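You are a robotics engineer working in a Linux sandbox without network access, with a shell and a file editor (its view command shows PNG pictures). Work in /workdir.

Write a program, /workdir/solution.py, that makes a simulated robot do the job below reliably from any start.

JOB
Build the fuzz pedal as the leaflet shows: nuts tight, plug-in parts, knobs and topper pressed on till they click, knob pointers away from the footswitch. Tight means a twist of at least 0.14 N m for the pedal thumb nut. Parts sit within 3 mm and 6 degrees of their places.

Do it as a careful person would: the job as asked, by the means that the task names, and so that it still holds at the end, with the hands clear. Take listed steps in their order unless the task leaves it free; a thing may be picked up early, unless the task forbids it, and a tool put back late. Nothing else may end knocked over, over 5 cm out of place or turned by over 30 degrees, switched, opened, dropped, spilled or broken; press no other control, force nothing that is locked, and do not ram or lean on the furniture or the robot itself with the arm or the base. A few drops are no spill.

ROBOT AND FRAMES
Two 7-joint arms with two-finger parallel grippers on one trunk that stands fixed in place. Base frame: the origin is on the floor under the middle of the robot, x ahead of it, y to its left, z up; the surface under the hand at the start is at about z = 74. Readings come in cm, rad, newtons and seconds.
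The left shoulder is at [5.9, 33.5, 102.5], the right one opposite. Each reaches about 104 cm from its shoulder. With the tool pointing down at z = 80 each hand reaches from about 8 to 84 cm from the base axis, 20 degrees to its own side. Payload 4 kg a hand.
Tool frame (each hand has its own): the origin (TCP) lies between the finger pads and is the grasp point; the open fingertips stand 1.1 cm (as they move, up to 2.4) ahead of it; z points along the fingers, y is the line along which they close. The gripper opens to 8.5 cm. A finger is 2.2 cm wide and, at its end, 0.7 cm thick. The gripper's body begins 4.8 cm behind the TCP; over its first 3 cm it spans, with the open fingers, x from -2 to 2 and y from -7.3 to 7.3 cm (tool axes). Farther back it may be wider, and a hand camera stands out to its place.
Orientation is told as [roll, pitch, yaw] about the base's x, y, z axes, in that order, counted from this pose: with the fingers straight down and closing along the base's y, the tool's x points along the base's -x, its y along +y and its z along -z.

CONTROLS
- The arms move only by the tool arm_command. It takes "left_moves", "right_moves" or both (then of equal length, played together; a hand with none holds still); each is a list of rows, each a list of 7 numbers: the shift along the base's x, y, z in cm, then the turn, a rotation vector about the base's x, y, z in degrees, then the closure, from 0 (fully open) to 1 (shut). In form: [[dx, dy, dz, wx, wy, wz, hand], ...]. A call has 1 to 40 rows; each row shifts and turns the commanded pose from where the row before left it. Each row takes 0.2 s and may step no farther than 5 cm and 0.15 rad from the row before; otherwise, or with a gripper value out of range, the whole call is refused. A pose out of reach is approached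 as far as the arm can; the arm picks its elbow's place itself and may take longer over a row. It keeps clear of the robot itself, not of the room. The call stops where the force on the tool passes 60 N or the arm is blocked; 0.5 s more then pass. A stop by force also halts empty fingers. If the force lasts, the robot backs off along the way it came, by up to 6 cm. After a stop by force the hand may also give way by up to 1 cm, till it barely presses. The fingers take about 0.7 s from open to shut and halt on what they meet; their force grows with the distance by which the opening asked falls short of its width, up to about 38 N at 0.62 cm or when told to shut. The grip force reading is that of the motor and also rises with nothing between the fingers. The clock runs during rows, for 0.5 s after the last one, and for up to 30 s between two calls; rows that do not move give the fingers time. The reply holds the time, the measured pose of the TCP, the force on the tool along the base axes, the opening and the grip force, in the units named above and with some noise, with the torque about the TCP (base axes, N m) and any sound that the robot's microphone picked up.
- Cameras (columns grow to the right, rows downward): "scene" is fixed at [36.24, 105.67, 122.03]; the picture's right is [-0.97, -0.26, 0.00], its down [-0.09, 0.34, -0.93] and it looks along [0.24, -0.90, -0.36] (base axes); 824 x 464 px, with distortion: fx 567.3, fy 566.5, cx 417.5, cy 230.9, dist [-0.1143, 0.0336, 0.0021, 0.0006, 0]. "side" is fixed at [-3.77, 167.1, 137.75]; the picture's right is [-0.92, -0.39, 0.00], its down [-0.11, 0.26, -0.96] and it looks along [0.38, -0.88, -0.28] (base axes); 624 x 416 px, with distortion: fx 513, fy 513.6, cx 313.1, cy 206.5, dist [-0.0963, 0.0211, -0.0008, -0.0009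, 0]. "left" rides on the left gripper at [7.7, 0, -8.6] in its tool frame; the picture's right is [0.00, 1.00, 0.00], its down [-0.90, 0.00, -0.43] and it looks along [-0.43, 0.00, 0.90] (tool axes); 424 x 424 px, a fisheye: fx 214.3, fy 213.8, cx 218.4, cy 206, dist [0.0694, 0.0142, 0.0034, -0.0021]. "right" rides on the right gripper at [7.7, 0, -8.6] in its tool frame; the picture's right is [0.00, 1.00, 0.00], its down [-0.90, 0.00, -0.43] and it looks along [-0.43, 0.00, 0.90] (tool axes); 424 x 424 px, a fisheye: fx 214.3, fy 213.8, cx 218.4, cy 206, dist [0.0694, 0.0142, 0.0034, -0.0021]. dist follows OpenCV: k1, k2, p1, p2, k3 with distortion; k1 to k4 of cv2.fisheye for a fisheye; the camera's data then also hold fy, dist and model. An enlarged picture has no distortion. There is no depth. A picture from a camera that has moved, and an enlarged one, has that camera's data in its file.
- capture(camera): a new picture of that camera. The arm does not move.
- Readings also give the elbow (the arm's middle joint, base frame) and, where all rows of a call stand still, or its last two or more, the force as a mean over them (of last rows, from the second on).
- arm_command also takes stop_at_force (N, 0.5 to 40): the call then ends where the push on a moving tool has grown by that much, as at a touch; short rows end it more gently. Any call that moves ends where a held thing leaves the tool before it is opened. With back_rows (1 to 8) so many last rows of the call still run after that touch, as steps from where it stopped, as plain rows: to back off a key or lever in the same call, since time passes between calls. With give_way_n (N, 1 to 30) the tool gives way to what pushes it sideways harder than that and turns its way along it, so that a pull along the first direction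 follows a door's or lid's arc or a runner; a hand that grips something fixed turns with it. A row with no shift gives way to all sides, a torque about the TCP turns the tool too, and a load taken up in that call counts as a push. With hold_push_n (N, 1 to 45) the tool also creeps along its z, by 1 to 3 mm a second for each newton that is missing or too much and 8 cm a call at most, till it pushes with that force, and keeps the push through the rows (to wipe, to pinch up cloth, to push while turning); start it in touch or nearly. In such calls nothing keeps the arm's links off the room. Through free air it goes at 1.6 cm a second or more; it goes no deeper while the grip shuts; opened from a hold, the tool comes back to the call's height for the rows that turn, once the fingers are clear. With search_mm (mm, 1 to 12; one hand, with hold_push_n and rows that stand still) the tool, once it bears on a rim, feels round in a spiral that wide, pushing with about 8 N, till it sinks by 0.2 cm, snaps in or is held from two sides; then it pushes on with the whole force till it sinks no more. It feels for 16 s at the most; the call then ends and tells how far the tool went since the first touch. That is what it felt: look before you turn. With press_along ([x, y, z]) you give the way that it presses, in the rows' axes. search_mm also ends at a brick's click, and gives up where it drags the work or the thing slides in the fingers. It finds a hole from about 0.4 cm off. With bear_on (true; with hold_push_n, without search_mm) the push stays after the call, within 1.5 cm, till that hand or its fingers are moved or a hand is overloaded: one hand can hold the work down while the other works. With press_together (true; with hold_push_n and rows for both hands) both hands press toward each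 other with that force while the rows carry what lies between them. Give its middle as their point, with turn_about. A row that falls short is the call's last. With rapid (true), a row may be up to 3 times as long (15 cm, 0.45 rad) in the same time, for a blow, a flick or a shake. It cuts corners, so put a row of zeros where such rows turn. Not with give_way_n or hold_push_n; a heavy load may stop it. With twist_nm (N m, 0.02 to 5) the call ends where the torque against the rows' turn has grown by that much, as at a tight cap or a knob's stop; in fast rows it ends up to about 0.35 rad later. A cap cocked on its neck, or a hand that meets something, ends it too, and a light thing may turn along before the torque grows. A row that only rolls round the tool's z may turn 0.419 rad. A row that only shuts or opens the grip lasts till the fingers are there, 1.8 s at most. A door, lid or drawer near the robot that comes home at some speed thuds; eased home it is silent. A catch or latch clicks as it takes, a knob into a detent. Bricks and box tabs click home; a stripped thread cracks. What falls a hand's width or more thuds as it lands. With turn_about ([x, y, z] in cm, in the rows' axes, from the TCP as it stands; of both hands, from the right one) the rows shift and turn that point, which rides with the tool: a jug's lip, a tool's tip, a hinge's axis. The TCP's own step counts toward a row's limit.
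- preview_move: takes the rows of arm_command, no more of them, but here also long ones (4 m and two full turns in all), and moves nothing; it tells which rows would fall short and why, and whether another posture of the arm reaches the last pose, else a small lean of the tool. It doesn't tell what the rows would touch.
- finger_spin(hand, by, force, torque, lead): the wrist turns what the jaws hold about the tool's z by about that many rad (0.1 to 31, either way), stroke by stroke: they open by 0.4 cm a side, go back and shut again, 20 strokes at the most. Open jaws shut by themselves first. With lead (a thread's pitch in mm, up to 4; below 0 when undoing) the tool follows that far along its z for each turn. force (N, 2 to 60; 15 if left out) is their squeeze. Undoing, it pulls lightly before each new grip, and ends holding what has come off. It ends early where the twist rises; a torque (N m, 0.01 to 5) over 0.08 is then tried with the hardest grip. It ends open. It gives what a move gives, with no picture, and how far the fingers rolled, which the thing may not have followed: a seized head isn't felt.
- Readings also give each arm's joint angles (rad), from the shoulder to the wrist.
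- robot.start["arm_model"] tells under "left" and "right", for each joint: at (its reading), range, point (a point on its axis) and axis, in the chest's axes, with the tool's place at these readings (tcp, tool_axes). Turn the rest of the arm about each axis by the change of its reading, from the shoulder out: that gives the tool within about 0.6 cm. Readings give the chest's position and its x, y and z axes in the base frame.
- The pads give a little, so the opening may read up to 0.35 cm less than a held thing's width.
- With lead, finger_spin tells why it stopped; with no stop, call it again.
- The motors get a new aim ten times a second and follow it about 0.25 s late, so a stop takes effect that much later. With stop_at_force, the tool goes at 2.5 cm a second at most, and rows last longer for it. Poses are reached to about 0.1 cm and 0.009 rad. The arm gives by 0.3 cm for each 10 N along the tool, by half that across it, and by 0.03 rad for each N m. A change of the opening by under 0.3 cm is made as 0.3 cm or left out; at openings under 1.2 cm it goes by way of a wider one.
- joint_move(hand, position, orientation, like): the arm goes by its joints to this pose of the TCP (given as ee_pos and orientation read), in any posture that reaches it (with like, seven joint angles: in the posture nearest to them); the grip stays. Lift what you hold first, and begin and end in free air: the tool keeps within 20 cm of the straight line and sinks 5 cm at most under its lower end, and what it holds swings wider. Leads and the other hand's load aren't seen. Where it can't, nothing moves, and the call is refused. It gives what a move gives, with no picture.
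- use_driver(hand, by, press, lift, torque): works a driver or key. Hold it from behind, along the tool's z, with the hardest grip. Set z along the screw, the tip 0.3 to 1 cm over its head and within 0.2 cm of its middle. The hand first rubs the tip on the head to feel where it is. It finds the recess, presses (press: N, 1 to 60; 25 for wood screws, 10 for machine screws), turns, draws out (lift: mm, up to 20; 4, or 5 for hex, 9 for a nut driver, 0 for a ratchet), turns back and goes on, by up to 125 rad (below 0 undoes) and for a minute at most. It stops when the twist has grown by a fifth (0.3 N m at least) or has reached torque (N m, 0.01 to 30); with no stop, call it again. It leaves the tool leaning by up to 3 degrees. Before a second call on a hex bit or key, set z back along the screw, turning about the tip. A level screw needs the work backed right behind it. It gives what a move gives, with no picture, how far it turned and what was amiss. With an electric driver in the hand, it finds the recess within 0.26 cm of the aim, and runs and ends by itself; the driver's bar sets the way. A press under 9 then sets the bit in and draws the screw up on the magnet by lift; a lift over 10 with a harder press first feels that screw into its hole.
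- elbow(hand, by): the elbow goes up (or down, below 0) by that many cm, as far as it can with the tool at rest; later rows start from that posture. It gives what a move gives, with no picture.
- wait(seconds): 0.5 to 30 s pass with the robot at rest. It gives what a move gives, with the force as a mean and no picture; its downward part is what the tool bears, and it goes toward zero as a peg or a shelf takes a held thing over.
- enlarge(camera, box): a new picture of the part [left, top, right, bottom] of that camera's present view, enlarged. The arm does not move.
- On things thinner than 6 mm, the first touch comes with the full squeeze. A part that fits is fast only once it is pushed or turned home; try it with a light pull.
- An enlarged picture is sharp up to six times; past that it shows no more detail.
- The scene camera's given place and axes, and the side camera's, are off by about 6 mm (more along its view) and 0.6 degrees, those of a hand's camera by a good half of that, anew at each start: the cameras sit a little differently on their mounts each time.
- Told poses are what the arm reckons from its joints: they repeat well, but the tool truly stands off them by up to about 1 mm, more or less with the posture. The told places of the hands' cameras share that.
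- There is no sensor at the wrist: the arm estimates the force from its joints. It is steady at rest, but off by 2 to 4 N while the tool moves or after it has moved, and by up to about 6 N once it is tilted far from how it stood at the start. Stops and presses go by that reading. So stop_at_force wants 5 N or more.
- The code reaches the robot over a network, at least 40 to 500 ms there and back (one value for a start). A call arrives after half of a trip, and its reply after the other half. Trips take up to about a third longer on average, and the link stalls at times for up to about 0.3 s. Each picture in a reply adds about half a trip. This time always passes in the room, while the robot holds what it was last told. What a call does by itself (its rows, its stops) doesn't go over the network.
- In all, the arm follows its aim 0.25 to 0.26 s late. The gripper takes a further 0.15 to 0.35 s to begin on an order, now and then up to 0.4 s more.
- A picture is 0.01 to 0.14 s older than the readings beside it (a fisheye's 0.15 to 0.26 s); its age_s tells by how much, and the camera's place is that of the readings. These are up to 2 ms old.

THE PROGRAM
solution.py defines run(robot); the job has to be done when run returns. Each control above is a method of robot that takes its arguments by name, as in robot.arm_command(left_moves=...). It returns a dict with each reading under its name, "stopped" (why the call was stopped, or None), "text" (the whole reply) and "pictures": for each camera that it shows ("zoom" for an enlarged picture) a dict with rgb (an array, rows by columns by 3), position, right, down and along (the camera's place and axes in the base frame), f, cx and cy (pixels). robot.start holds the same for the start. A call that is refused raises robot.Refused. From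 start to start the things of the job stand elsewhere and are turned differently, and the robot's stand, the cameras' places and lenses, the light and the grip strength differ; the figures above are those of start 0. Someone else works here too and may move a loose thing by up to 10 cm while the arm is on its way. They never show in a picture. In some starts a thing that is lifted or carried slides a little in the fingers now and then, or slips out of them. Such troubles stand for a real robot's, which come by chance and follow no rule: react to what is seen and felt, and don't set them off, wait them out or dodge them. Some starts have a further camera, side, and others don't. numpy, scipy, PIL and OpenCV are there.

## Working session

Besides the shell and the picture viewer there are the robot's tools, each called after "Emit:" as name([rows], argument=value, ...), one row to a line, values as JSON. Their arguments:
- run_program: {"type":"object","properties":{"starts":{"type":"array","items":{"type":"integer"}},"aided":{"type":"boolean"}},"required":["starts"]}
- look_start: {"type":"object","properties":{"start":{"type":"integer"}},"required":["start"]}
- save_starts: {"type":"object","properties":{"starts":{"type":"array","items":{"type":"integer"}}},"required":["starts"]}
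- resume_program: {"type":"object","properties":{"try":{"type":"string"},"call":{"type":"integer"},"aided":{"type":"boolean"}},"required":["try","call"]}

Start 0 reads:
t: 0.0
left_ee_pos: [47.33, 26.55, 105.99]
left_orientation: [0.0, 0.0, -0.002]
left_force: [0.0, 0.0, 0.0]
left_torque: [0.0, 0.0, 0.0]
left_opening: 8.53
left_gripper_force: 0.0
left_joint angles: [-0.264, 0.319, -0.578, 1.487, 0.175, 1.389, 2.822]
left_elbow: [18.19, 37.0, 142.5]
right_ee_pos: [51.07, -18.73, 102.0]
right_orientation: [0.0, -0.002, 0.0]
right_force: [0.0, 0.0, 0.0]
right_torque: [0.0, 0.0, 0.0]
right_opening: 8.53
right_gripper_force: 0.1
right_joint angles: [-0.222, 0.56, -0.894, 1.398, 0.435, 1.386, 2.466]
right_elbow: [27.19, -38.6, 138.4]
chest position: [0.0, -0.0, 102.48]
chest axes: [[1.0, 0.0, 0.0], [0.0, 1.0, 0.0], [0.0, 0.0, 1.0]]
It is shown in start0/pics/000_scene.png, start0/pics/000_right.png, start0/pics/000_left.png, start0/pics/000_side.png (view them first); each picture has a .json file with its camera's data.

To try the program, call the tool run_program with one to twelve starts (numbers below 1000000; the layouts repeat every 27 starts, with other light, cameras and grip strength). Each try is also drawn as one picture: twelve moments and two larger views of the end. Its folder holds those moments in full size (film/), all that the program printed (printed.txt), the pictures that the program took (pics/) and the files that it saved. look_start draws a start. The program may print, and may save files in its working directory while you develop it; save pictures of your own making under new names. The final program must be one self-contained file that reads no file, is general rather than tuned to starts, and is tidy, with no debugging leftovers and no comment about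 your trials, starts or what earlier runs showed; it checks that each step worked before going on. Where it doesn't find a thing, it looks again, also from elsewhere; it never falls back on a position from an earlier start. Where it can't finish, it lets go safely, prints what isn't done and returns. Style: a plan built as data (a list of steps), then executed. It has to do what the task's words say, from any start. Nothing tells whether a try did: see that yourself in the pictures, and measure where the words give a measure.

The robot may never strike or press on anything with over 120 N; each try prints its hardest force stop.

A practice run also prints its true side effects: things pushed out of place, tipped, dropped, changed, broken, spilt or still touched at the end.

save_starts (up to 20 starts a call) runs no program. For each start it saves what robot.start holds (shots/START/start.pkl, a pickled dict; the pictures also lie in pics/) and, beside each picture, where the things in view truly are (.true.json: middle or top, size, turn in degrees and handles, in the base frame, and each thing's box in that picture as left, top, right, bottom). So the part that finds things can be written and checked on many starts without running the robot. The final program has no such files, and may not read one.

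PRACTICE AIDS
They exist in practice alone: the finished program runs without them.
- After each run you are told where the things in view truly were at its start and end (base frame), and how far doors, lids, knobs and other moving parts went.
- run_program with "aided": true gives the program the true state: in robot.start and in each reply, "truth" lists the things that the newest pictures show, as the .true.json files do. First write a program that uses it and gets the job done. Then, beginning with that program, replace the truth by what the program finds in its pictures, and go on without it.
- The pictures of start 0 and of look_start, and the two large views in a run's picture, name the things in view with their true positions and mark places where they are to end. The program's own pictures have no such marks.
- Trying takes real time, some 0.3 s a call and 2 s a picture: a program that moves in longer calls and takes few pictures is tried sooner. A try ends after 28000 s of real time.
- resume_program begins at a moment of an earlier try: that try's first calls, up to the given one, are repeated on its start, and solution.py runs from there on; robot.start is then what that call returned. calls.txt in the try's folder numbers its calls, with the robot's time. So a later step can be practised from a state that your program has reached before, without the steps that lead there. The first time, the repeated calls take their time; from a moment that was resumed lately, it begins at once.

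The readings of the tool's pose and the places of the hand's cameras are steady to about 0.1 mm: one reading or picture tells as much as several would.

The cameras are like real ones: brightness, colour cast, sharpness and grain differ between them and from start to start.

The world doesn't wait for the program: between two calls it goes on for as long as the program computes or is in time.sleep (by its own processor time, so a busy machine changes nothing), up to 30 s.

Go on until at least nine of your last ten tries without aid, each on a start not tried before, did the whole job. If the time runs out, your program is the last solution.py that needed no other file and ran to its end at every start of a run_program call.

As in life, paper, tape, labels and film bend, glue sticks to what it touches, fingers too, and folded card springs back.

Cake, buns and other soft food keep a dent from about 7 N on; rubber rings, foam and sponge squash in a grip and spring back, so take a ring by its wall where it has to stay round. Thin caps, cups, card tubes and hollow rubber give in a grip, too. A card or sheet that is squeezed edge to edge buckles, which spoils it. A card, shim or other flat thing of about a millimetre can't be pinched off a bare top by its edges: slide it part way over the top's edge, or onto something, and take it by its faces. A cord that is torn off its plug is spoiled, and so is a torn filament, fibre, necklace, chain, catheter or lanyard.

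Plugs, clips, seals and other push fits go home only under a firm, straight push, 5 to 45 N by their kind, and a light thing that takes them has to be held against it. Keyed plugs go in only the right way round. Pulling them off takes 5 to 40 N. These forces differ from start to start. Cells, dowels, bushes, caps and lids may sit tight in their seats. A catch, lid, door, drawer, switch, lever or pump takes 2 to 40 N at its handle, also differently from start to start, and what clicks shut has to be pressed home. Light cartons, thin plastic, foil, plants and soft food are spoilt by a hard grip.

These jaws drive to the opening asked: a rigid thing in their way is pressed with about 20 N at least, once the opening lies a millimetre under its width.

```bash
cd /workdir; ls -laR . | head -50; cat start0/pics/*.json; nproc; free -g; python3 -c "import sys,cv2,numpy,scipy;print(sys.version,cv2.__version__,numpy.__version__,scipy.__version__)"
```

```text
.:
total 16
drwxr-xr-x  4 agent agent 4096 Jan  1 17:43 .
drwxr-xr-x 22 root  root  4096 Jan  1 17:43 ..
drwxr-xr-x  2 agent agent 4096 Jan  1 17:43 pics
drwxr-xr-x  3 agent agent 4096 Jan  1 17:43 start0

./pics:
total 8
drwxr-xr-x 2 agent agent 4096 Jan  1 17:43 .
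drwxr-xr-x 4 agent agent 4096 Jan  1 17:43 ..

./start0:
total 12
drwxr-xr-x 3 agent agent 4096 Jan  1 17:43 .
drwxr-xr-x 4 agent agent 4096 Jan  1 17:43 ..
drwxr-xr-x 2 agent agent 4096 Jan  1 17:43 pics

./start0/pics:
total 1428
drwxr-xr-x 2 agent agent   4096 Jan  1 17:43 .
drwxr-xr-x 3 agent agent   4096 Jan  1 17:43 ..
-rw-r--r-- 1 agent agent    265 Jan  1  1970 000_left.json
-rw-r--r-- 1 agent agent 270021 Jan  1  1970 000_left.png
-rw-r--r-- 1 agent agent    270 Jan  1  1970 000_right.json
-rw-r--r-- 1 agent agent 246265 Jan  1  1970 000_right.png
-rw-r--r-- 1 agent agent    273 Jan  1  1970 000_scene.json
-rw-r--r-- 1 agent agent 507718 Jan  1  1970 000_scene.png
-rw-r--r-- 1 agent agent    277 Jan  1  1970 000_side.json
-rw-r--r-- 1 agent agent 409301 Jan  1  1970 000_side.png
{"position": [39.7, 26.65, 114.57], "right": [0.0027, 1.0, 0.0024], "down": [0.9038, -0.0035, 0.428], "along": [0.428, 0.001, -0.9038], "f": 214.3, "cx": 218.4, "cy": 206.0, "fy": 213.8, "dist": [0.0694, 0.0142, 0.0034, -0.0021], "model": "fisheye", "age_s": 0.241}{"position": [43.33, -18.79, 110.59], "right": [0.0006, 1.0, 0.0027], "down": [0.9027, -0.0018, 0.4304], "along": [0.4304, 0.0022, -0.9027], "f": 214.3, "cx": 218.4, "cy": 206.0, "fy": 213.8, "dist": [0.0694, 0.0142, 0.0034, -0.0021], "model": "fisheye", "age_s": 0.181}{"position": [36.24, 105.67, 122.03], "right": [-0.9665, -0.2567, 0.0], "down": [-0.0916, 0.345, -0.9341], "along": [0.2398, -0.9028, -0.357], "f": 567.3, "cx": 417.5, "cy": 230.9, "fy": 566.5, "dist": [-0.1143, 0.0336, 0.0021, 0.0006, 0], "model": "radial", "age_s": 0.03}{"position": [-3.77, 167.1, 137.75], "right": [-0.9203, -0.3913, 0.0], "down": [-0.1105, 0.2599, -0.9593], "along": [0.3753, -0.8828, -0.2824], "f": 513.0, "cx": 313.1, "cy": 206.5, "fy": 513.6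, "dist": [-0.0963, 0.0211, -0.0008, -0.0009, 0], "model": "radial", "age_s": 0.045}2
               total        used        free      shared  buff/cache   available
Mem:               3           0           3           0           0           3
Swap:              0           0           0
3.13.15 (main, Aug  5 2026, 12:25:43) [GCC 15.3.0] 4.12.0 2.3.5 1.16.1
```

View /workdir/start0/pics/000_scene.png

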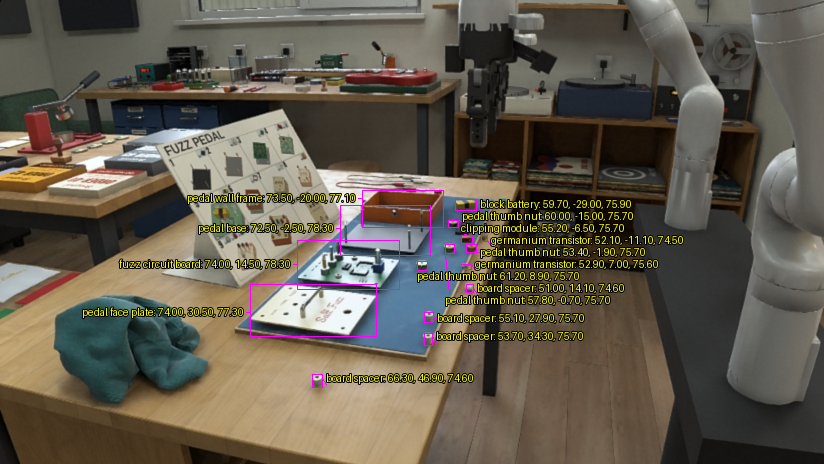

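View /workdir/start0/pics/000_right.png

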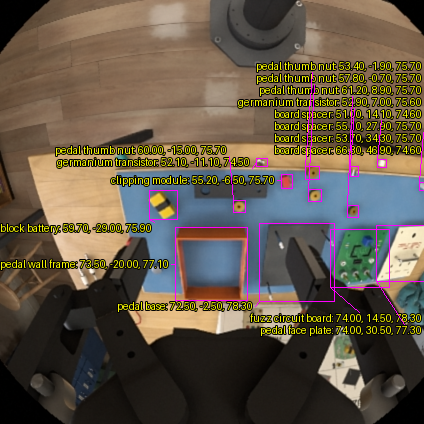

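View /workdir/start0/pics/000_left.png

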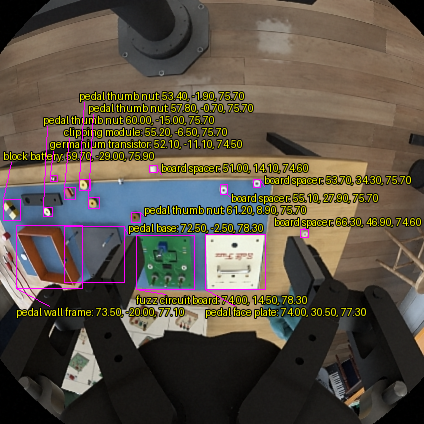

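View /workdir/start0/pics/000_side.png

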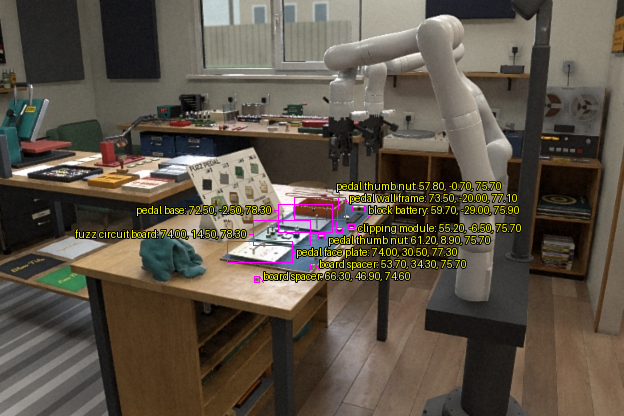

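Emit:
save_starts(starts=[0,1,2,3,4,5,6,7,8,9,10,11,12,13])

```text
shots/0: start.pkl, pics/000_scene.true.json, pics/000_right.true.json, pics/000_left.true.json, pics/000_side.true.json
shots/1: start.pkl, pics/000_scene.true.json, pics/000_right.true.json, pics/000_left.true.json, pics/000_side.true.json
shots/2: start.pkl, pics/000_scene.true.json, pics/000_right.true.json, pics/000_left.true.json, pics/000_side.true.json
shots/3: start.pkl, pics/000_scene.true.json, pics/000_right.true.json, pics/000_left.true.json, pics/000_side.true.json
shots/4: start.pkl, pics/000_scene.true.json, pics/000_right.true.json, pics/000_left.true.json, pics/000_side.true.json
shots/5: start.pkl, pics/000_scene.true.json, pics/000_right.true.json, pics/000_left.true.json, pics/000_side.true.json
shots/6: start.pkl, pics/000_scene.true.json, pics/000_right.true.json, pics/000_left.true.json, pics/000_side.true.json
shots/7: start.pkl, pics/000_scene.true.json, pics/000_right.true.json, pics/000_left.true.json, pics/000_side.true.json
shots/8: start.pkl, pics/000_scene.true.json, pics/000_right.true.json, pics/000_left.true.json, pics/000_side.true.json
shots/9: start.pkl, pics/000_scene.true.json, pics/000_right.true.json, pics/000_left.true.json, pics/000_side.true.json
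shots/10: start.pkl, pics/000_scene.true.json, pics/000_right.true.json, pics/000_left.true.json, pics/000_side.true.json
shots/11: start.pkl, pics/000_scene.true.json, pics/000_right.true.json, pics/000_left.true.json, pics/000_side.true.json
shots/12: start.pkl, pics/000_scene.true.json, pics/000_right.true.json, pics/000_left.true.json, pics/000_side.true.json
shots/13: start.pkl, pics/000_scene.true.json, pics/000_right.true.json, pics/000_left.true.json, pics/000_side.true.json
```

```bash
cd /workdir; ls -R shots | head -40; cat shots/0/pics/*left*.true.json
```

```text
shots:
0
1
10
11
12
13
2
3
4
5
6
7
8
9

shots/0:
pics
start.pkl

shots/0/pics:
000_left.json
000_left.png
000_left.true.json
000_right.json
000_right.png
000_right.true.json
000_scene.json
000_scene.png
000_scene.true.json
000_side.json
000_side.png
000_side.true.json

shots/1:
pics
start.pkl

shots/1/pics:
000_left.json
{"time_s": 0.0, "things": [{"name": "pedal base", "centre": [72.5, -2.5, 78.3], "size": [13.0, 17.0, 6.3], "yaw": -90.0, "tilt": 0, "foot_top_z": [75.1, 81.4], "box": [64, 226, 124, 282]}, {"name": "board spacer", "centre": [66.3, 46.9, 74.6], "size": [1.4, 1.4, 1.2], "yaw": -177.0, "tilt": 0, "foot_top_z": [74.0, 75.2], "box": [300, 229, 308, 237]}, {"name": "board spacer", "centre": [53.7, 34.3, 75.7], "size": [1.4, 1.4, 1.2], "yaw": -49.0, "tilt": 0, "foot_top_z": [75.1, 76.3], "box": [253, 179, 260, 187]}, {"name": "board spacer", "centre": [55.1, 27.9, 75.7], "size": [1.4, 1.4, 1.2], "yaw": 88.0, "tilt": 0, "foot_top_z": [75.1, 76.3], "box": [220, 184, 227, 194]}, {"name": "board spacer", "centre": [51.0, 14.1, 74.6], "size": [1.4, 1.4, 1.2], "yaw": -90.0, "tilt": 90, "foot_top_z": [73.7, 75.6], "box": [149, 165, 157, 172]}, {"name": "fuzz circuit board", "centre": [74.0, 14.5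, 78.3], "size": [12.2, 16.2, 4.7], "yaw": -90.0, "tilt": 0, "foot_top_z": [76.0, 80.7], "box": [136, 235, 194, 289]}, {"name": "block battery", "centre": [59.7, -29.0, 75.9], "size": [4.8, 2.6, 1.7], "yaw": -149.0, "tilt": 0, "foot_top_z": [75.1, 76.8], "box": [3, 199, 20, 220]}, {"name": "pedal wall frame", "centre": [73.5, -20.0, 77.1], "size": [13.5, 17.0, 4.0], "yaw": -90.0, "tilt": 0, "foot_top_z": [75.1, 79.1], "box": [16, 225, 82, 288]}, {"name": "pedal face plate", "centre": [74.0, 30.5, 77.3], "size": [13.0, 17.0, 2.8], "yaw": -90.0, "tilt": 1, "foot_top_z": [75.8, 78.8], "box": [205, 234, 265, 289]}, {"name": "germanium transistor", "centre": [52.9, 7.0, 75.6], "size": [1.0, 1.0, 1.7], "yaw": 87.0, "tilt": 90, "foot_top_z": [75.0, 76.2]}, {"name": "germanium transistor", "centre": [52.1, -11.1, 74.5], "size": [1.0, 1.0, 1.7], "yaw": 64.0, "tilt": 90, "foot_top_z": [74.0, 75.0], "box": [50, 175, 57, 181]}, {"name": "clipping module", "centre": [55.2, -6.5, 75.7], "size": [2.2, 1.2, 1.8], "yaw": 18.0, "tilt": 90, "foot_top_z": [75.1, 76.3], "box": [64, 187, 75, 199]}, {"name": "pedal thumb nut", "centre": [61.2, 8.9, 75.7], "size": [2.1, 2.1, 1.2], "yaw": 140.0, "tilt": 0, "foot_top_z": [75.1, 76.3], "box": [131, 212, 140, 222]}, {"name": "pedal thumb nut", "centre": [60.0, -15.0, 75.7], "size": [2.1, 2.1, 1.2], "yaw": -41.0, "tilt": 0, "foot_top_z": [75.1, 76.3], "box": [43, 207, 52, 216]}, {"name": "pedal thumb nut", "centre": [57.8, -0.7, 75.7], "size": [2.1, 2.1, 1.2], "yaw": 170.0, "tilt": 0, "foot_top_z": [75.1, 76.3], "box": [88, 197, 99, 208]}, {"name": "pedal thumb nut", "centre": [53.4, -1.9, 75.7], "size": [2.1, 2.1, 1.2], "yaw": 151.0, "tilt": 0, "foot_top_z": [75.1, 76.3], "box": [79, 179, 90, 190]}]}
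```

```bash
cd /workdir; cat > truth.py <<'E'
import json,glob,sys
def load(s):
    out={}
    for f in sorted(glob.glob(f'/workdir/shots/{s}/pics/*.true.json')):
        for t in json.load(open(f))['things']:
            out[(t['name'],tuple(t['centre']))]=t
    return [out[k] for k in sorted(out)]
if __name__=='__main__':
    for s in sys.argv[1:]:
        print('== start',s)
        for t in load(s):
            print('  ',{k:v for k,v in t.items() if k!='box'}.values())
E
python3 truth.py 0 1 2 3 4 5 | sed 's/dict_values//'; python3 -c "
import pickle
d=pickle.load(open('shots/0/start.pkl','rb'))
for k,v in d.items():
    if k!='pictures': print(k,v)
"
```

```text
== start 0
   (['block battery', [59.7, -29.0, 75.9], [4.8, 2.6, 1.7], -149.0, 0, [75.1, 76.8]])
   (['board spacer', [51.0, 14.1, 74.6], [1.4, 1.4, 1.2], -90.0, 90, [73.7, 75.6]])
   (['board spacer', [53.7, 34.3, 75.7], [1.4, 1.4, 1.2], -49.0, 0, [75.1, 76.3]])
   (['board spacer', [55.1, 27.9, 75.7], [1.4, 1.4, 1.2], 88.0, 0, [75.1, 76.3]])
   (['board spacer', [66.3, 46.9, 74.6], [1.4, 1.4, 1.2], -177.0, 0, [74.0, 75.2]])
   (['clipping module', [55.2, -6.5, 75.7], [2.2, 1.2, 1.8], 18.0, 90, [75.1, 76.3]])
   (['fuzz circuit board', [74.0, 14.5, 78.3], [12.2, 16.2, 4.7], -90.0, 0, [76.0, 80.7]])
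   (['germanium transistor', [52.1, -11.1, 74.5], [1.0, 1.0, 1.7], 64.0, 90, [74.0, 75.0]])
   (['germanium transistor', [52.9, 7.0, 75.6], [1.0, 1.0, 1.7], 87.0, 90, [75.0, 76.2]])
   (['pedal base', [72.5, -2.5, 78.3], [13.0, 17.0, 6.3], -90.0, 0, [75.1, 81.4]])
   (['pedal face plate', [74.0, 30.5, 77.3], [13.0, 17.0, 2.8], -90.0, 1, [75.8, 78.8]])
   (['pedal thumb nut', [53.4, -1.9, 75.7], [2.1, 2.1, 1.2], 151.0, 0, [75.1, 76.3]])
   (['pedal thumb nut', [57.8, -0.7, 75.7], [2.1, 2.1, 1.2], 170.0, 0, [75.1, 76.3]])
   (['pedal thumb nut', [60.0, -15.0, 75.7], [2.1, 2.1, 1.2], -41.0, 0, [75.1, 76.3]])
   (['pedal thumb nut', [61.2, 8.9, 75.7], [2.1, 2.1, 1.2], 140.0, 0, [75.1, 76.3]])
   (['pedal wall frame', [73.5, -20.0, 77.1], [13.5, 17.0, 4.0], -90.0, 0, [75.1, 79.1]])
== start 1
   (['block battery', [82.8, -45.6, 75.9], [4.8, 2.6, 1.7], -105.0, 0, [75.1, 76.8]])
   (['board spacer', [53.9, -7.5, 75.7], [1.4, 1.4, 1.2], 99.0, 0, [75.1, 76.3]])
   (['board spacer', [54.3, 18.2, 75.7], [1.4, 1.4, 1.2], -134.0, 0, [75.1, 76.3]])
   (['board spacer', [59.3, 33.1, 74.6], [1.4, 1.4, 1.2], -89.0, 0, [74.0, 75.2]])
   (['board spacer', [72.5, 37.9, 74.6], [1.4, 1.4, 1.2], 140.0, 0, [74.0, 75.2]])
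   (['clipping module', [51.7, -24.2, 75.1], [2.2, 1.2, 1.8], 146.0, 76, [73.9, 76.3]])
   (['fuzz circuit board', [74.0, 4.5, 78.3], [12.2, 16.2, 4.7], -90.0, 0, [76.0, 80.7]])
   (['germanium transistor', [54.6, -34.2, 75.6], [1.0, 1.0, 1.7], -17.0, 90, [75.0, 76.2]])
   (['germanium transistor', [56.5, -4.0, 75.6], [1.0, 1.0, 1.7], 19.0, 90, [75.0, 76.2]])
   (['pedal base', [72.5, -12.5, 78.3], [13.0, 17.0, 6.3], -90.0, 0, [75.1, 81.4]])
   (['pedal face plate', [74.0, 20.5, 77.3], [13.0, 17.0, 2.8], -90.0, 1, [75.8, 78.8]])
   (['pedal thumb nut', [53.2, 0.6, 75.7], [2.1, 2.1, 1.2], -53.0, 0, [75.1, 76.3]])
   (['pedal thumb nut', [56.2, 12.8, 75.7], [2.1, 2.1, 1.2], 131.0, 0, [75.1, 76.3]])
   (['pedal thumb nut', [59.2, 7.7, 75.7], [2.1, 2.1, 1.2], 26.0, 0, [75.1, 76.3]])
   (['pedal thumb nut', [60.6, -12.1, 75.7], [2.1, 2.1, 1.2], -37.0, 0, [75.1, 76.3]])
   (['pedal wall frame', [73.5, -30.0, 77.1], [13.5, 17.0, 4.0], -90.0, 0, [75.1, 79.1]])
== start 2
   (['block battery', [52.5, -27.0, 75.8], [4.8, 2.6, 1.7], -135.0, 23, [74.0, 77.6]])
   (['board spacer', [57.5, 24.9, 75.7], [1.4, 1.4, 1.2], -90.0, 0, [75.1, 76.3]])
   (['board spacer', [61.6, 0.0, 75.7], [1.4, 1.4, 1.2], -127.0, 0, [75.1, 76.3]])
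   (['board spacer', [62.5, 30.3, 75.7], [1.4, 1.4, 1.2], -176.0, 0, [75.1, 76.3]])
   (['board spacer', [74.5, 41.9, 74.6], [1.4, 1.4, 1.2], 172.0, 0, [74.0, 75.2]])
   (['clipping module', [56.3, -7.0, 75.7], [2.2, 1.2, 1.8], -179.0, 90, [75.1, 76.3]])
   (['fuzz circuit board', [74.0, 14.5, 78.3], [12.2, 16.2, 4.7], -90.0, 0, [76.0, 80.7]])
   (['germanium transistor', [59.0, 11.7, 75.6], [1.0, 1.0, 1.7], 111.0, 90, [75.1, 76.1]])
   (['germanium transistor', [60.8, 15.8, 75.6], [1.0, 1.0, 1.7], 20.0, 90, [75.1, 76.1]])
   (['pedal base', [72.5, -2.5, 78.3], [13.0, 17.0, 6.3], -90.0, 0, [75.1, 81.4]])
   (['pedal face plate', [74.0, 30.5, 77.3], [13.0, 17.0, 2.8], -90.0, 1, [75.8, 78.8]])
   (['pedal thumb nut', [55.9, 20.5, 75.7], [2.1, 2.1, 1.2], -157.0, 0, [75.1, 76.3]])
   (['pedal thumb nut', [59.5, 7.8, 75.7], [2.1, 2.1, 1.2], 85.0, 0, [75.1, 76.3]])
   (['pedal thumb nut', [62.0, 21.0, 75.7], [2.1, 2.1, 1.2], 127.0, 0, [75.1, 76.3]])
   (['pedal thumb nut', [65.2, -13.4, 75.7], [2.1, 2.1, 1.2], 112.0, 0, [75.1, 76.3]])
   (['pedal wall frame', [74.4, -27.3, 77.1], [13.5, 17.0, 4.0], 91.0, 0, [75.1, 79.1]])
== start 3
   (['block battery', [60.8, -30.4, 75.9], [4.8, 2.6, 1.7], 26.0, 0, [75.1, 76.8]])
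   (['board spacer', [54.8, 20.2, 75.7], [1.4, 1.4, 1.2], 116.0, 0, [75.1, 76.3]])
   (['board spacer', [55.3, 31.3, 75.7], [1.4, 1.4, 1.2], 115.0, 0, [75.1, 76.3]])
   (['board spacer', [55.9, 14.6, 75.7], [1.4, 1.4, 1.2], -94.0, 0, [75.1, 76.3]])
   (['board spacer', [58.5, 34.0, 74.6], [1.4, 1.4, 1.2], 81.0, 0, [74.0, 75.2]])
   (['clipping module', [62.0, 4.3, 75.7], [2.2, 1.2, 1.8], -107.0, 90, [75.1, 76.3]])
   (['fuzz circuit board', [74.0, 9.5, 78.3], [12.2, 16.2, 4.7], -90.0, 0, [76.0, 80.7]])
   (['germanium transistor', [60.4, 15.7, 75.6], [1.0, 1.0, 1.7], -40.0, 90, [75.1, 76.1]])
   (['germanium transistor', [61.8, -2.5, 75.6], [1.0, 1.0, 1.7], 102.0, 90, [75.1, 76.1]])
   (['pedal base', [72.5, -7.5, 78.3], [13.0, 17.0, 6.3], -90.0, 0, [75.1, 81.4]])
   (['pedal face plate', [74.0, 25.5, 77.3], [13.0, 17.0, 2.8], -90.0, 1, [75.8, 78.8]])
   (['pedal thumb nut', [50.2, 5.4, 74.6], [2.1, 2.1, 1.2], 22.0, 180, [74.0, 75.2]])
   (['pedal thumb nut', [52.0, 13.6, 74.6], [2.1, 2.1, 1.2], 25.0, 0, [74.0, 75.2]])
   (['pedal thumb nut', [57.8, 2.7, 75.7], [2.1, 2.1, 1.2], -73.0, 0, [75.1, 76.3]])
   (['pedal thumb nut', [61.6, 11.4, 75.7], [2.1, 2.1, 1.2], 23.0, 0, [75.1, 76.3]])
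   (['pedal wall frame', [73.5, -25.0, 77.1], [13.5, 17.0, 4.0], -90.0, 0, [75.1, 79.1]])
== start 4
   (['block battery', [76.7, -28.6, 75.9], [4.8, 2.6, 1.7], -98.0, 0, [75.1, 76.8]])
   (['board spacer', [59.1, 30.6, 75.7], [1.4, 1.4, 1.2], 175.0, 0, [75.1, 76.3]])
   (['board spacer', [62.6, 15.2, 75.7], [1.4, 1.4, 1.2], 50.0, 0, [75.1, 76.3]])
   (['board spacer', [63.2, 35.8, 75.7], [1.4, 1.4, 1.2], 135.0, 0, [75.1, 76.3]])
   (['board spacer', [63.7, 48.7, 74.6], [1.4, 1.4, 1.2], -109.0, 0, [74.0, 75.2]])
   (['clipping module', [51.9, -7.8, 74.7], [2.2, 1.2, 1.8], 89.0, 43, [73.6, 75.8]])
   (['fuzz circuit board', [74.0, 19.5, 78.3], [12.2, 16.2, 4.7], -90.0, 0, [76.0, 80.7]])
   (['germanium transistor', [53.0, 6.8, 75.6], [1.0, 1.0, 1.7], -51.0, 90, [75.0, 76.2]])
   (['germanium transistor', [58.6, -3.3, 75.6], [1.0, 1.0, 1.7], -47.0, 90, [75.0, 76.2]])
   (['pedal base', [72.5, 2.5, 78.3], [13.0, 17.0, 6.3], -90.0, 0, [75.1, 81.4]])
   (['pedal face plate', [74.0, 35.5, 77.3], [13.0, 17.0, 2.8], -90.0, 1, [75.8, 78.8]])
   (['pedal thumb nut', [53.1, 0.8, 75.7], [2.1, 2.1, 1.2], 44.0, 0, [75.1, 76.3]])
   (['pedal thumb nut', [57.3, 4.2, 75.7], [2.1, 2.1, 1.2], 7.0, 0, [75.1, 76.3]])
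   (['pedal thumb nut', [57.3, 8.7, 75.7], [2.1, 2.1, 1.2], -144.0, 0, [75.1, 76.3]])
   (['pedal thumb nut', [63.2, 21.2, 75.7], [2.1, 2.1, 1.2], 35.0, 0, [75.1, 76.3]])
   (['pedal wall frame', [73.5, -15.0, 77.1], [13.5, 17.0, 4.0], -90.0, 0, [75.1, 79.1]])
== start 5
   (['block battery', [53.4, -6.8, 75.9], [4.8, 2.6, 1.7], 38.0, 0, [75.1, 76.8]])
   (['board spacer', [54.6, 43.5, 74.6], [1.4, 1.4, 1.2], -109.0, 0, [74.0, 75.2]])
   (['board spacer', [54.8, 14.5, 75.7], [1.4, 1.4, 1.2], 128.0, 0, [75.1, 76.3]])
   (['board spacer', [57.5, 24.9, 75.7], [1.4, 1.4, 1.2], -90.0, 0, [75.1, 76.3]])
   (['board spacer', [57.7, 39.5, 74.6], [1.4, 1.4, 1.2], -180.0, 90, [73.7, 75.6]])
   (['clipping module', [51.3, -25.4, 74.9], [2.2, 1.2, 1.8], -113.0, 180, [74.0, 75.8]])
   (['fuzz circuit board', [74.0, 14.5, 78.3], [12.2, 16.2, 4.7], -90.0, 0, [76.0, 80.7]])
   (['germanium transistor', [59.9, -12.9, 75.6], [1.0, 1.0, 1.7], 5.0, 90, [75.1, 76.1]])
   (['germanium transistor', [61.6, -24.7, 75.6], [1.0, 1.0, 1.7], 80.0, 90, [75.1, 76.1]])
   (['pedal base', [72.5, -2.5, 78.3], [13.0, 17.0, 6.3], -90.0, 0, [75.1, 81.4]])
   (['pedal face plate', [74.0, 30.5, 77.3], [13.0, 17.0, 2.8], -90.0, 1, [75.8, 78.8]])
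   (['pedal thumb nut', [53.2, -19.1, 75.7], [2.1, 2.1, 1.2], -106.0, 0, [75.1, 76.3]])
   (['pedal thumb nut', [53.2, 20.8, 75.7], [2.1, 2.1, 1.2], -21.0, 0, [75.1, 76.3]])
   (['pedal thumb nut', [53.4, 9.3, 75.7], [2.1, 2.1, 1.2], 112.0, 0, [75.1, 76.3]])
   (['pedal thumb nut', [61.3, -17.6, 75.7], [2.1, 2.1, 1.2], -87.0, 0, [75.1, 76.3]])
   (['pedal wall frame', [73.5, -20.0, 77.1], [13.5, 17.0, 4.0], -90.0, 0, [75.1, 79.1]])
stopped None
text t: 0.0
left_ee_pos: [47.33, 26.55, 105.99]
left_orientation: [0.0, 0.0, -0.002]
left_force: [0.0, 0.0, 0.0]
left_torque: [0.0, 0.0, 0.0]
left_opening: 8.53
left_gripper_force: 0.0
left_joint angles: [-0.264, 0.319, -0.578, 1.487, 0.175, 1.389, 2.822]
left_elbow: [18.19, 37.0, 142.5]
right_ee_pos: [51.07, -18.73, 102.0]
right_orientation: [0.0, -0.002, 0.0]
right_force: [0.0, 0.0, 0.0]
right_torque: [0.0, 0.0, 0.0]
right_opening: 8.53
right_gripper_force: 0.1
right_joint angles: [-0.222, 0.56, -0.894, 1.398, 0.435, 1.386, 2.466]
right_elbow: [27.19, -38.6, 138.4]
chest position: [0.0, -0.0, 102.48]
chest axes: [[1.0, 0.0, 0.0], [0.0, 1.0, 0.0], [0.0, 0.0, 1.0]]
t 0.0
left_ee_pos [47.33, 26.55, 105.99]
left_orientation [0.0, 0.0, -0.002]
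left_force [0.0, 0.0, 0.0]
left_torque [0.0, 0.0, 0.0]
left_opening 8.53
left_gripper_force 0.0
left_joint angles [-0.264, 0.319, -0.578, 1.487, 0.175, 1.389, 2.822]
left_elbow [18.19, 37.0, 142.5]
right_ee_pos [51.07, -18.73, 102.0]
right_orientation [0.0, -0.002, 0.0]
right_force [0.0, 0.0, 0.0]
right_torque [0.0, 0.0, 0.0]
right_opening 8.53
right_gripper_force 0.1
right_joint angles [-0.222, 0.56, -0.894, 1.398, 0.435, 1.386, 2.466]
right_elbow [27.19, -38.6, 138.4]
chest position [0.0, -0.0, 102.48]
chest axes [[1.0, 0.0, 0.0], [0.0, 1.0, 0.0], [0.0, 0.0, 1.0]]
arm_model {'left': {'at': [-0.26407, 0.31852, -0.57735, 1.4872, 0.17488, 1.38858, 2.82185], 'range': [[-3.05433, 3.05433], [-2.19911, 2.19911], [-3.05433, 3.05433], [0.03491, 2.53073], [-3.05433, 3.05433], [-2.04204, 2.04204], [-3.05433, 3.05433]], 'point': [[6.0, 33.0, -12.84], [5.86, 33.52, 0.0], [12.05, 35.85, 19.98], [18.23, 36.97, 40.07], [37.49, 29.88, 36.38], [47.37, 26.57, 34.45], [47.35, 26.55, 17.71]], 'axis': [[0.0, 0.0, -1.0], [-0.261, 0.9653, 0.0], [0.3023, 0.0817, 0.9497], [0.2818, 0.9441, -0.1709], [0.9327, -0.3113, -0.1821], [0.3166, 0.9485, 0.0001], [-0.0008, 0.0004, -1.0]], 'slides': [False, False, False, False, False, False, False], 'tcp': [47.34, 26.56, 3.5], 'tool_axes': [[-1.0, 0.0025, 0.0008], [0.0025, 1.0, 0.0004], [-0.0008, 0.0004, -1.0]]}, 'right': {'at': [-0.22148, 0.55955, -0.89361, 1.39871, 0.43494, 1.38562, 2.46615], 'range': [[-3.05433, 3.05433], [-2.19911, 2.19911], [-3.05433, 3.05433], [0.03491, 2.53073], [-3.05433, 3.05433], [-2.04204, 2.04204], [-3.05433, 3.05433]], 'point': [[6.0, -33.0, -12.84], [5.88, -33.52, 0.0], [16.64, -36.6, 17.83], [27.21, -38.57, 35.92], [42.89, -25.29, 32.38], [51.01, -18.77, 30.45], [51.03, -18.74, 13.7]], 'axis': [[0.0, 0.0, 1.0], [0.2197, 0.9756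, 0.0], [-0.5178, 0.1166, -0.8475], [-0.5067, 0.7564, 0.4137], [-0.7678, -0.6142, 0.1825], [-0.6248, 0.7808, -0.0007], [-0.0017, -0.0005, 1.0]], 'slides': [False, False, False, False, False, False, False], 'tcp': [51.05, -18.74, -0.5], 'tool_axes': [[-1.0, 0.0005, -0.0016], [0.0005, 1.0, 0.0005], [0.0017, 0.0005, -1.0]]}}
```

Emit:
save_starts(starts=[14,15,16,17,18,19,20,21,22,23,24,25,26])

```text
shots/14: start.pkl, pics/000_scene.true.json, pics/000_right.true.json, pics/000_left.true.json, pics/000_side.true.json
shots/15: start.pkl, pics/000_scene.true.json, pics/000_right.true.json, pics/000_left.true.json, pics/000_side.true.json
shots/16: start.pkl, pics/000_scene.true.json, pics/000_right.true.json, pics/000_left.true.json, pics/000_side.true.json
shots/17: start.pkl, pics/000_scene.true.json, pics/000_right.true.json, pics/000_left.true.json, pics/000_side.true.json
shots/18: start.pkl, pics/000_scene.true.json, pics/000_right.true.json, pics/000_left.true.json, pics/000_side.true.json
shots/19: start.pkl, pics/000_scene.true.json, pics/000_right.true.json, pics/000_left.true.json, pics/000_side.true.json
shots/20: start.pkl, pics/000_scene.true.json, pics/000_right.true.json, pics/000_left.true.json, pics/000_side.true.json
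shots/21: start.pkl, pics/000_scene.true.json, pics/000_right.true.json, pics/000_left.true.json, pics/000_side.true.json
shots/22: start.pkl, pics/000_scene.true.json, pics/000_right.true.json, pics/000_left.true.json, pics/000_side.true.json
shots/23: start.pkl, pics/000_scene.true.json, pics/000_right.true.json, pics/000_left.true.json, pics/000_side.true.json
shots/24: start.pkl, pics/000_scene.true.json, pics/000_right.true.json, pics/000_left.true.json, pics/000_side.true.json
shots/25: start.pkl, pics/000_scene.true.json, pics/000_right.true.json, pics/000_left.true.json, pics/000_side.true.json
shots/26: start.pkl, pics/000_scene.true.json, pics/000_right.true.json, pics/000_left.true.json, pics/000_side.true.json
```

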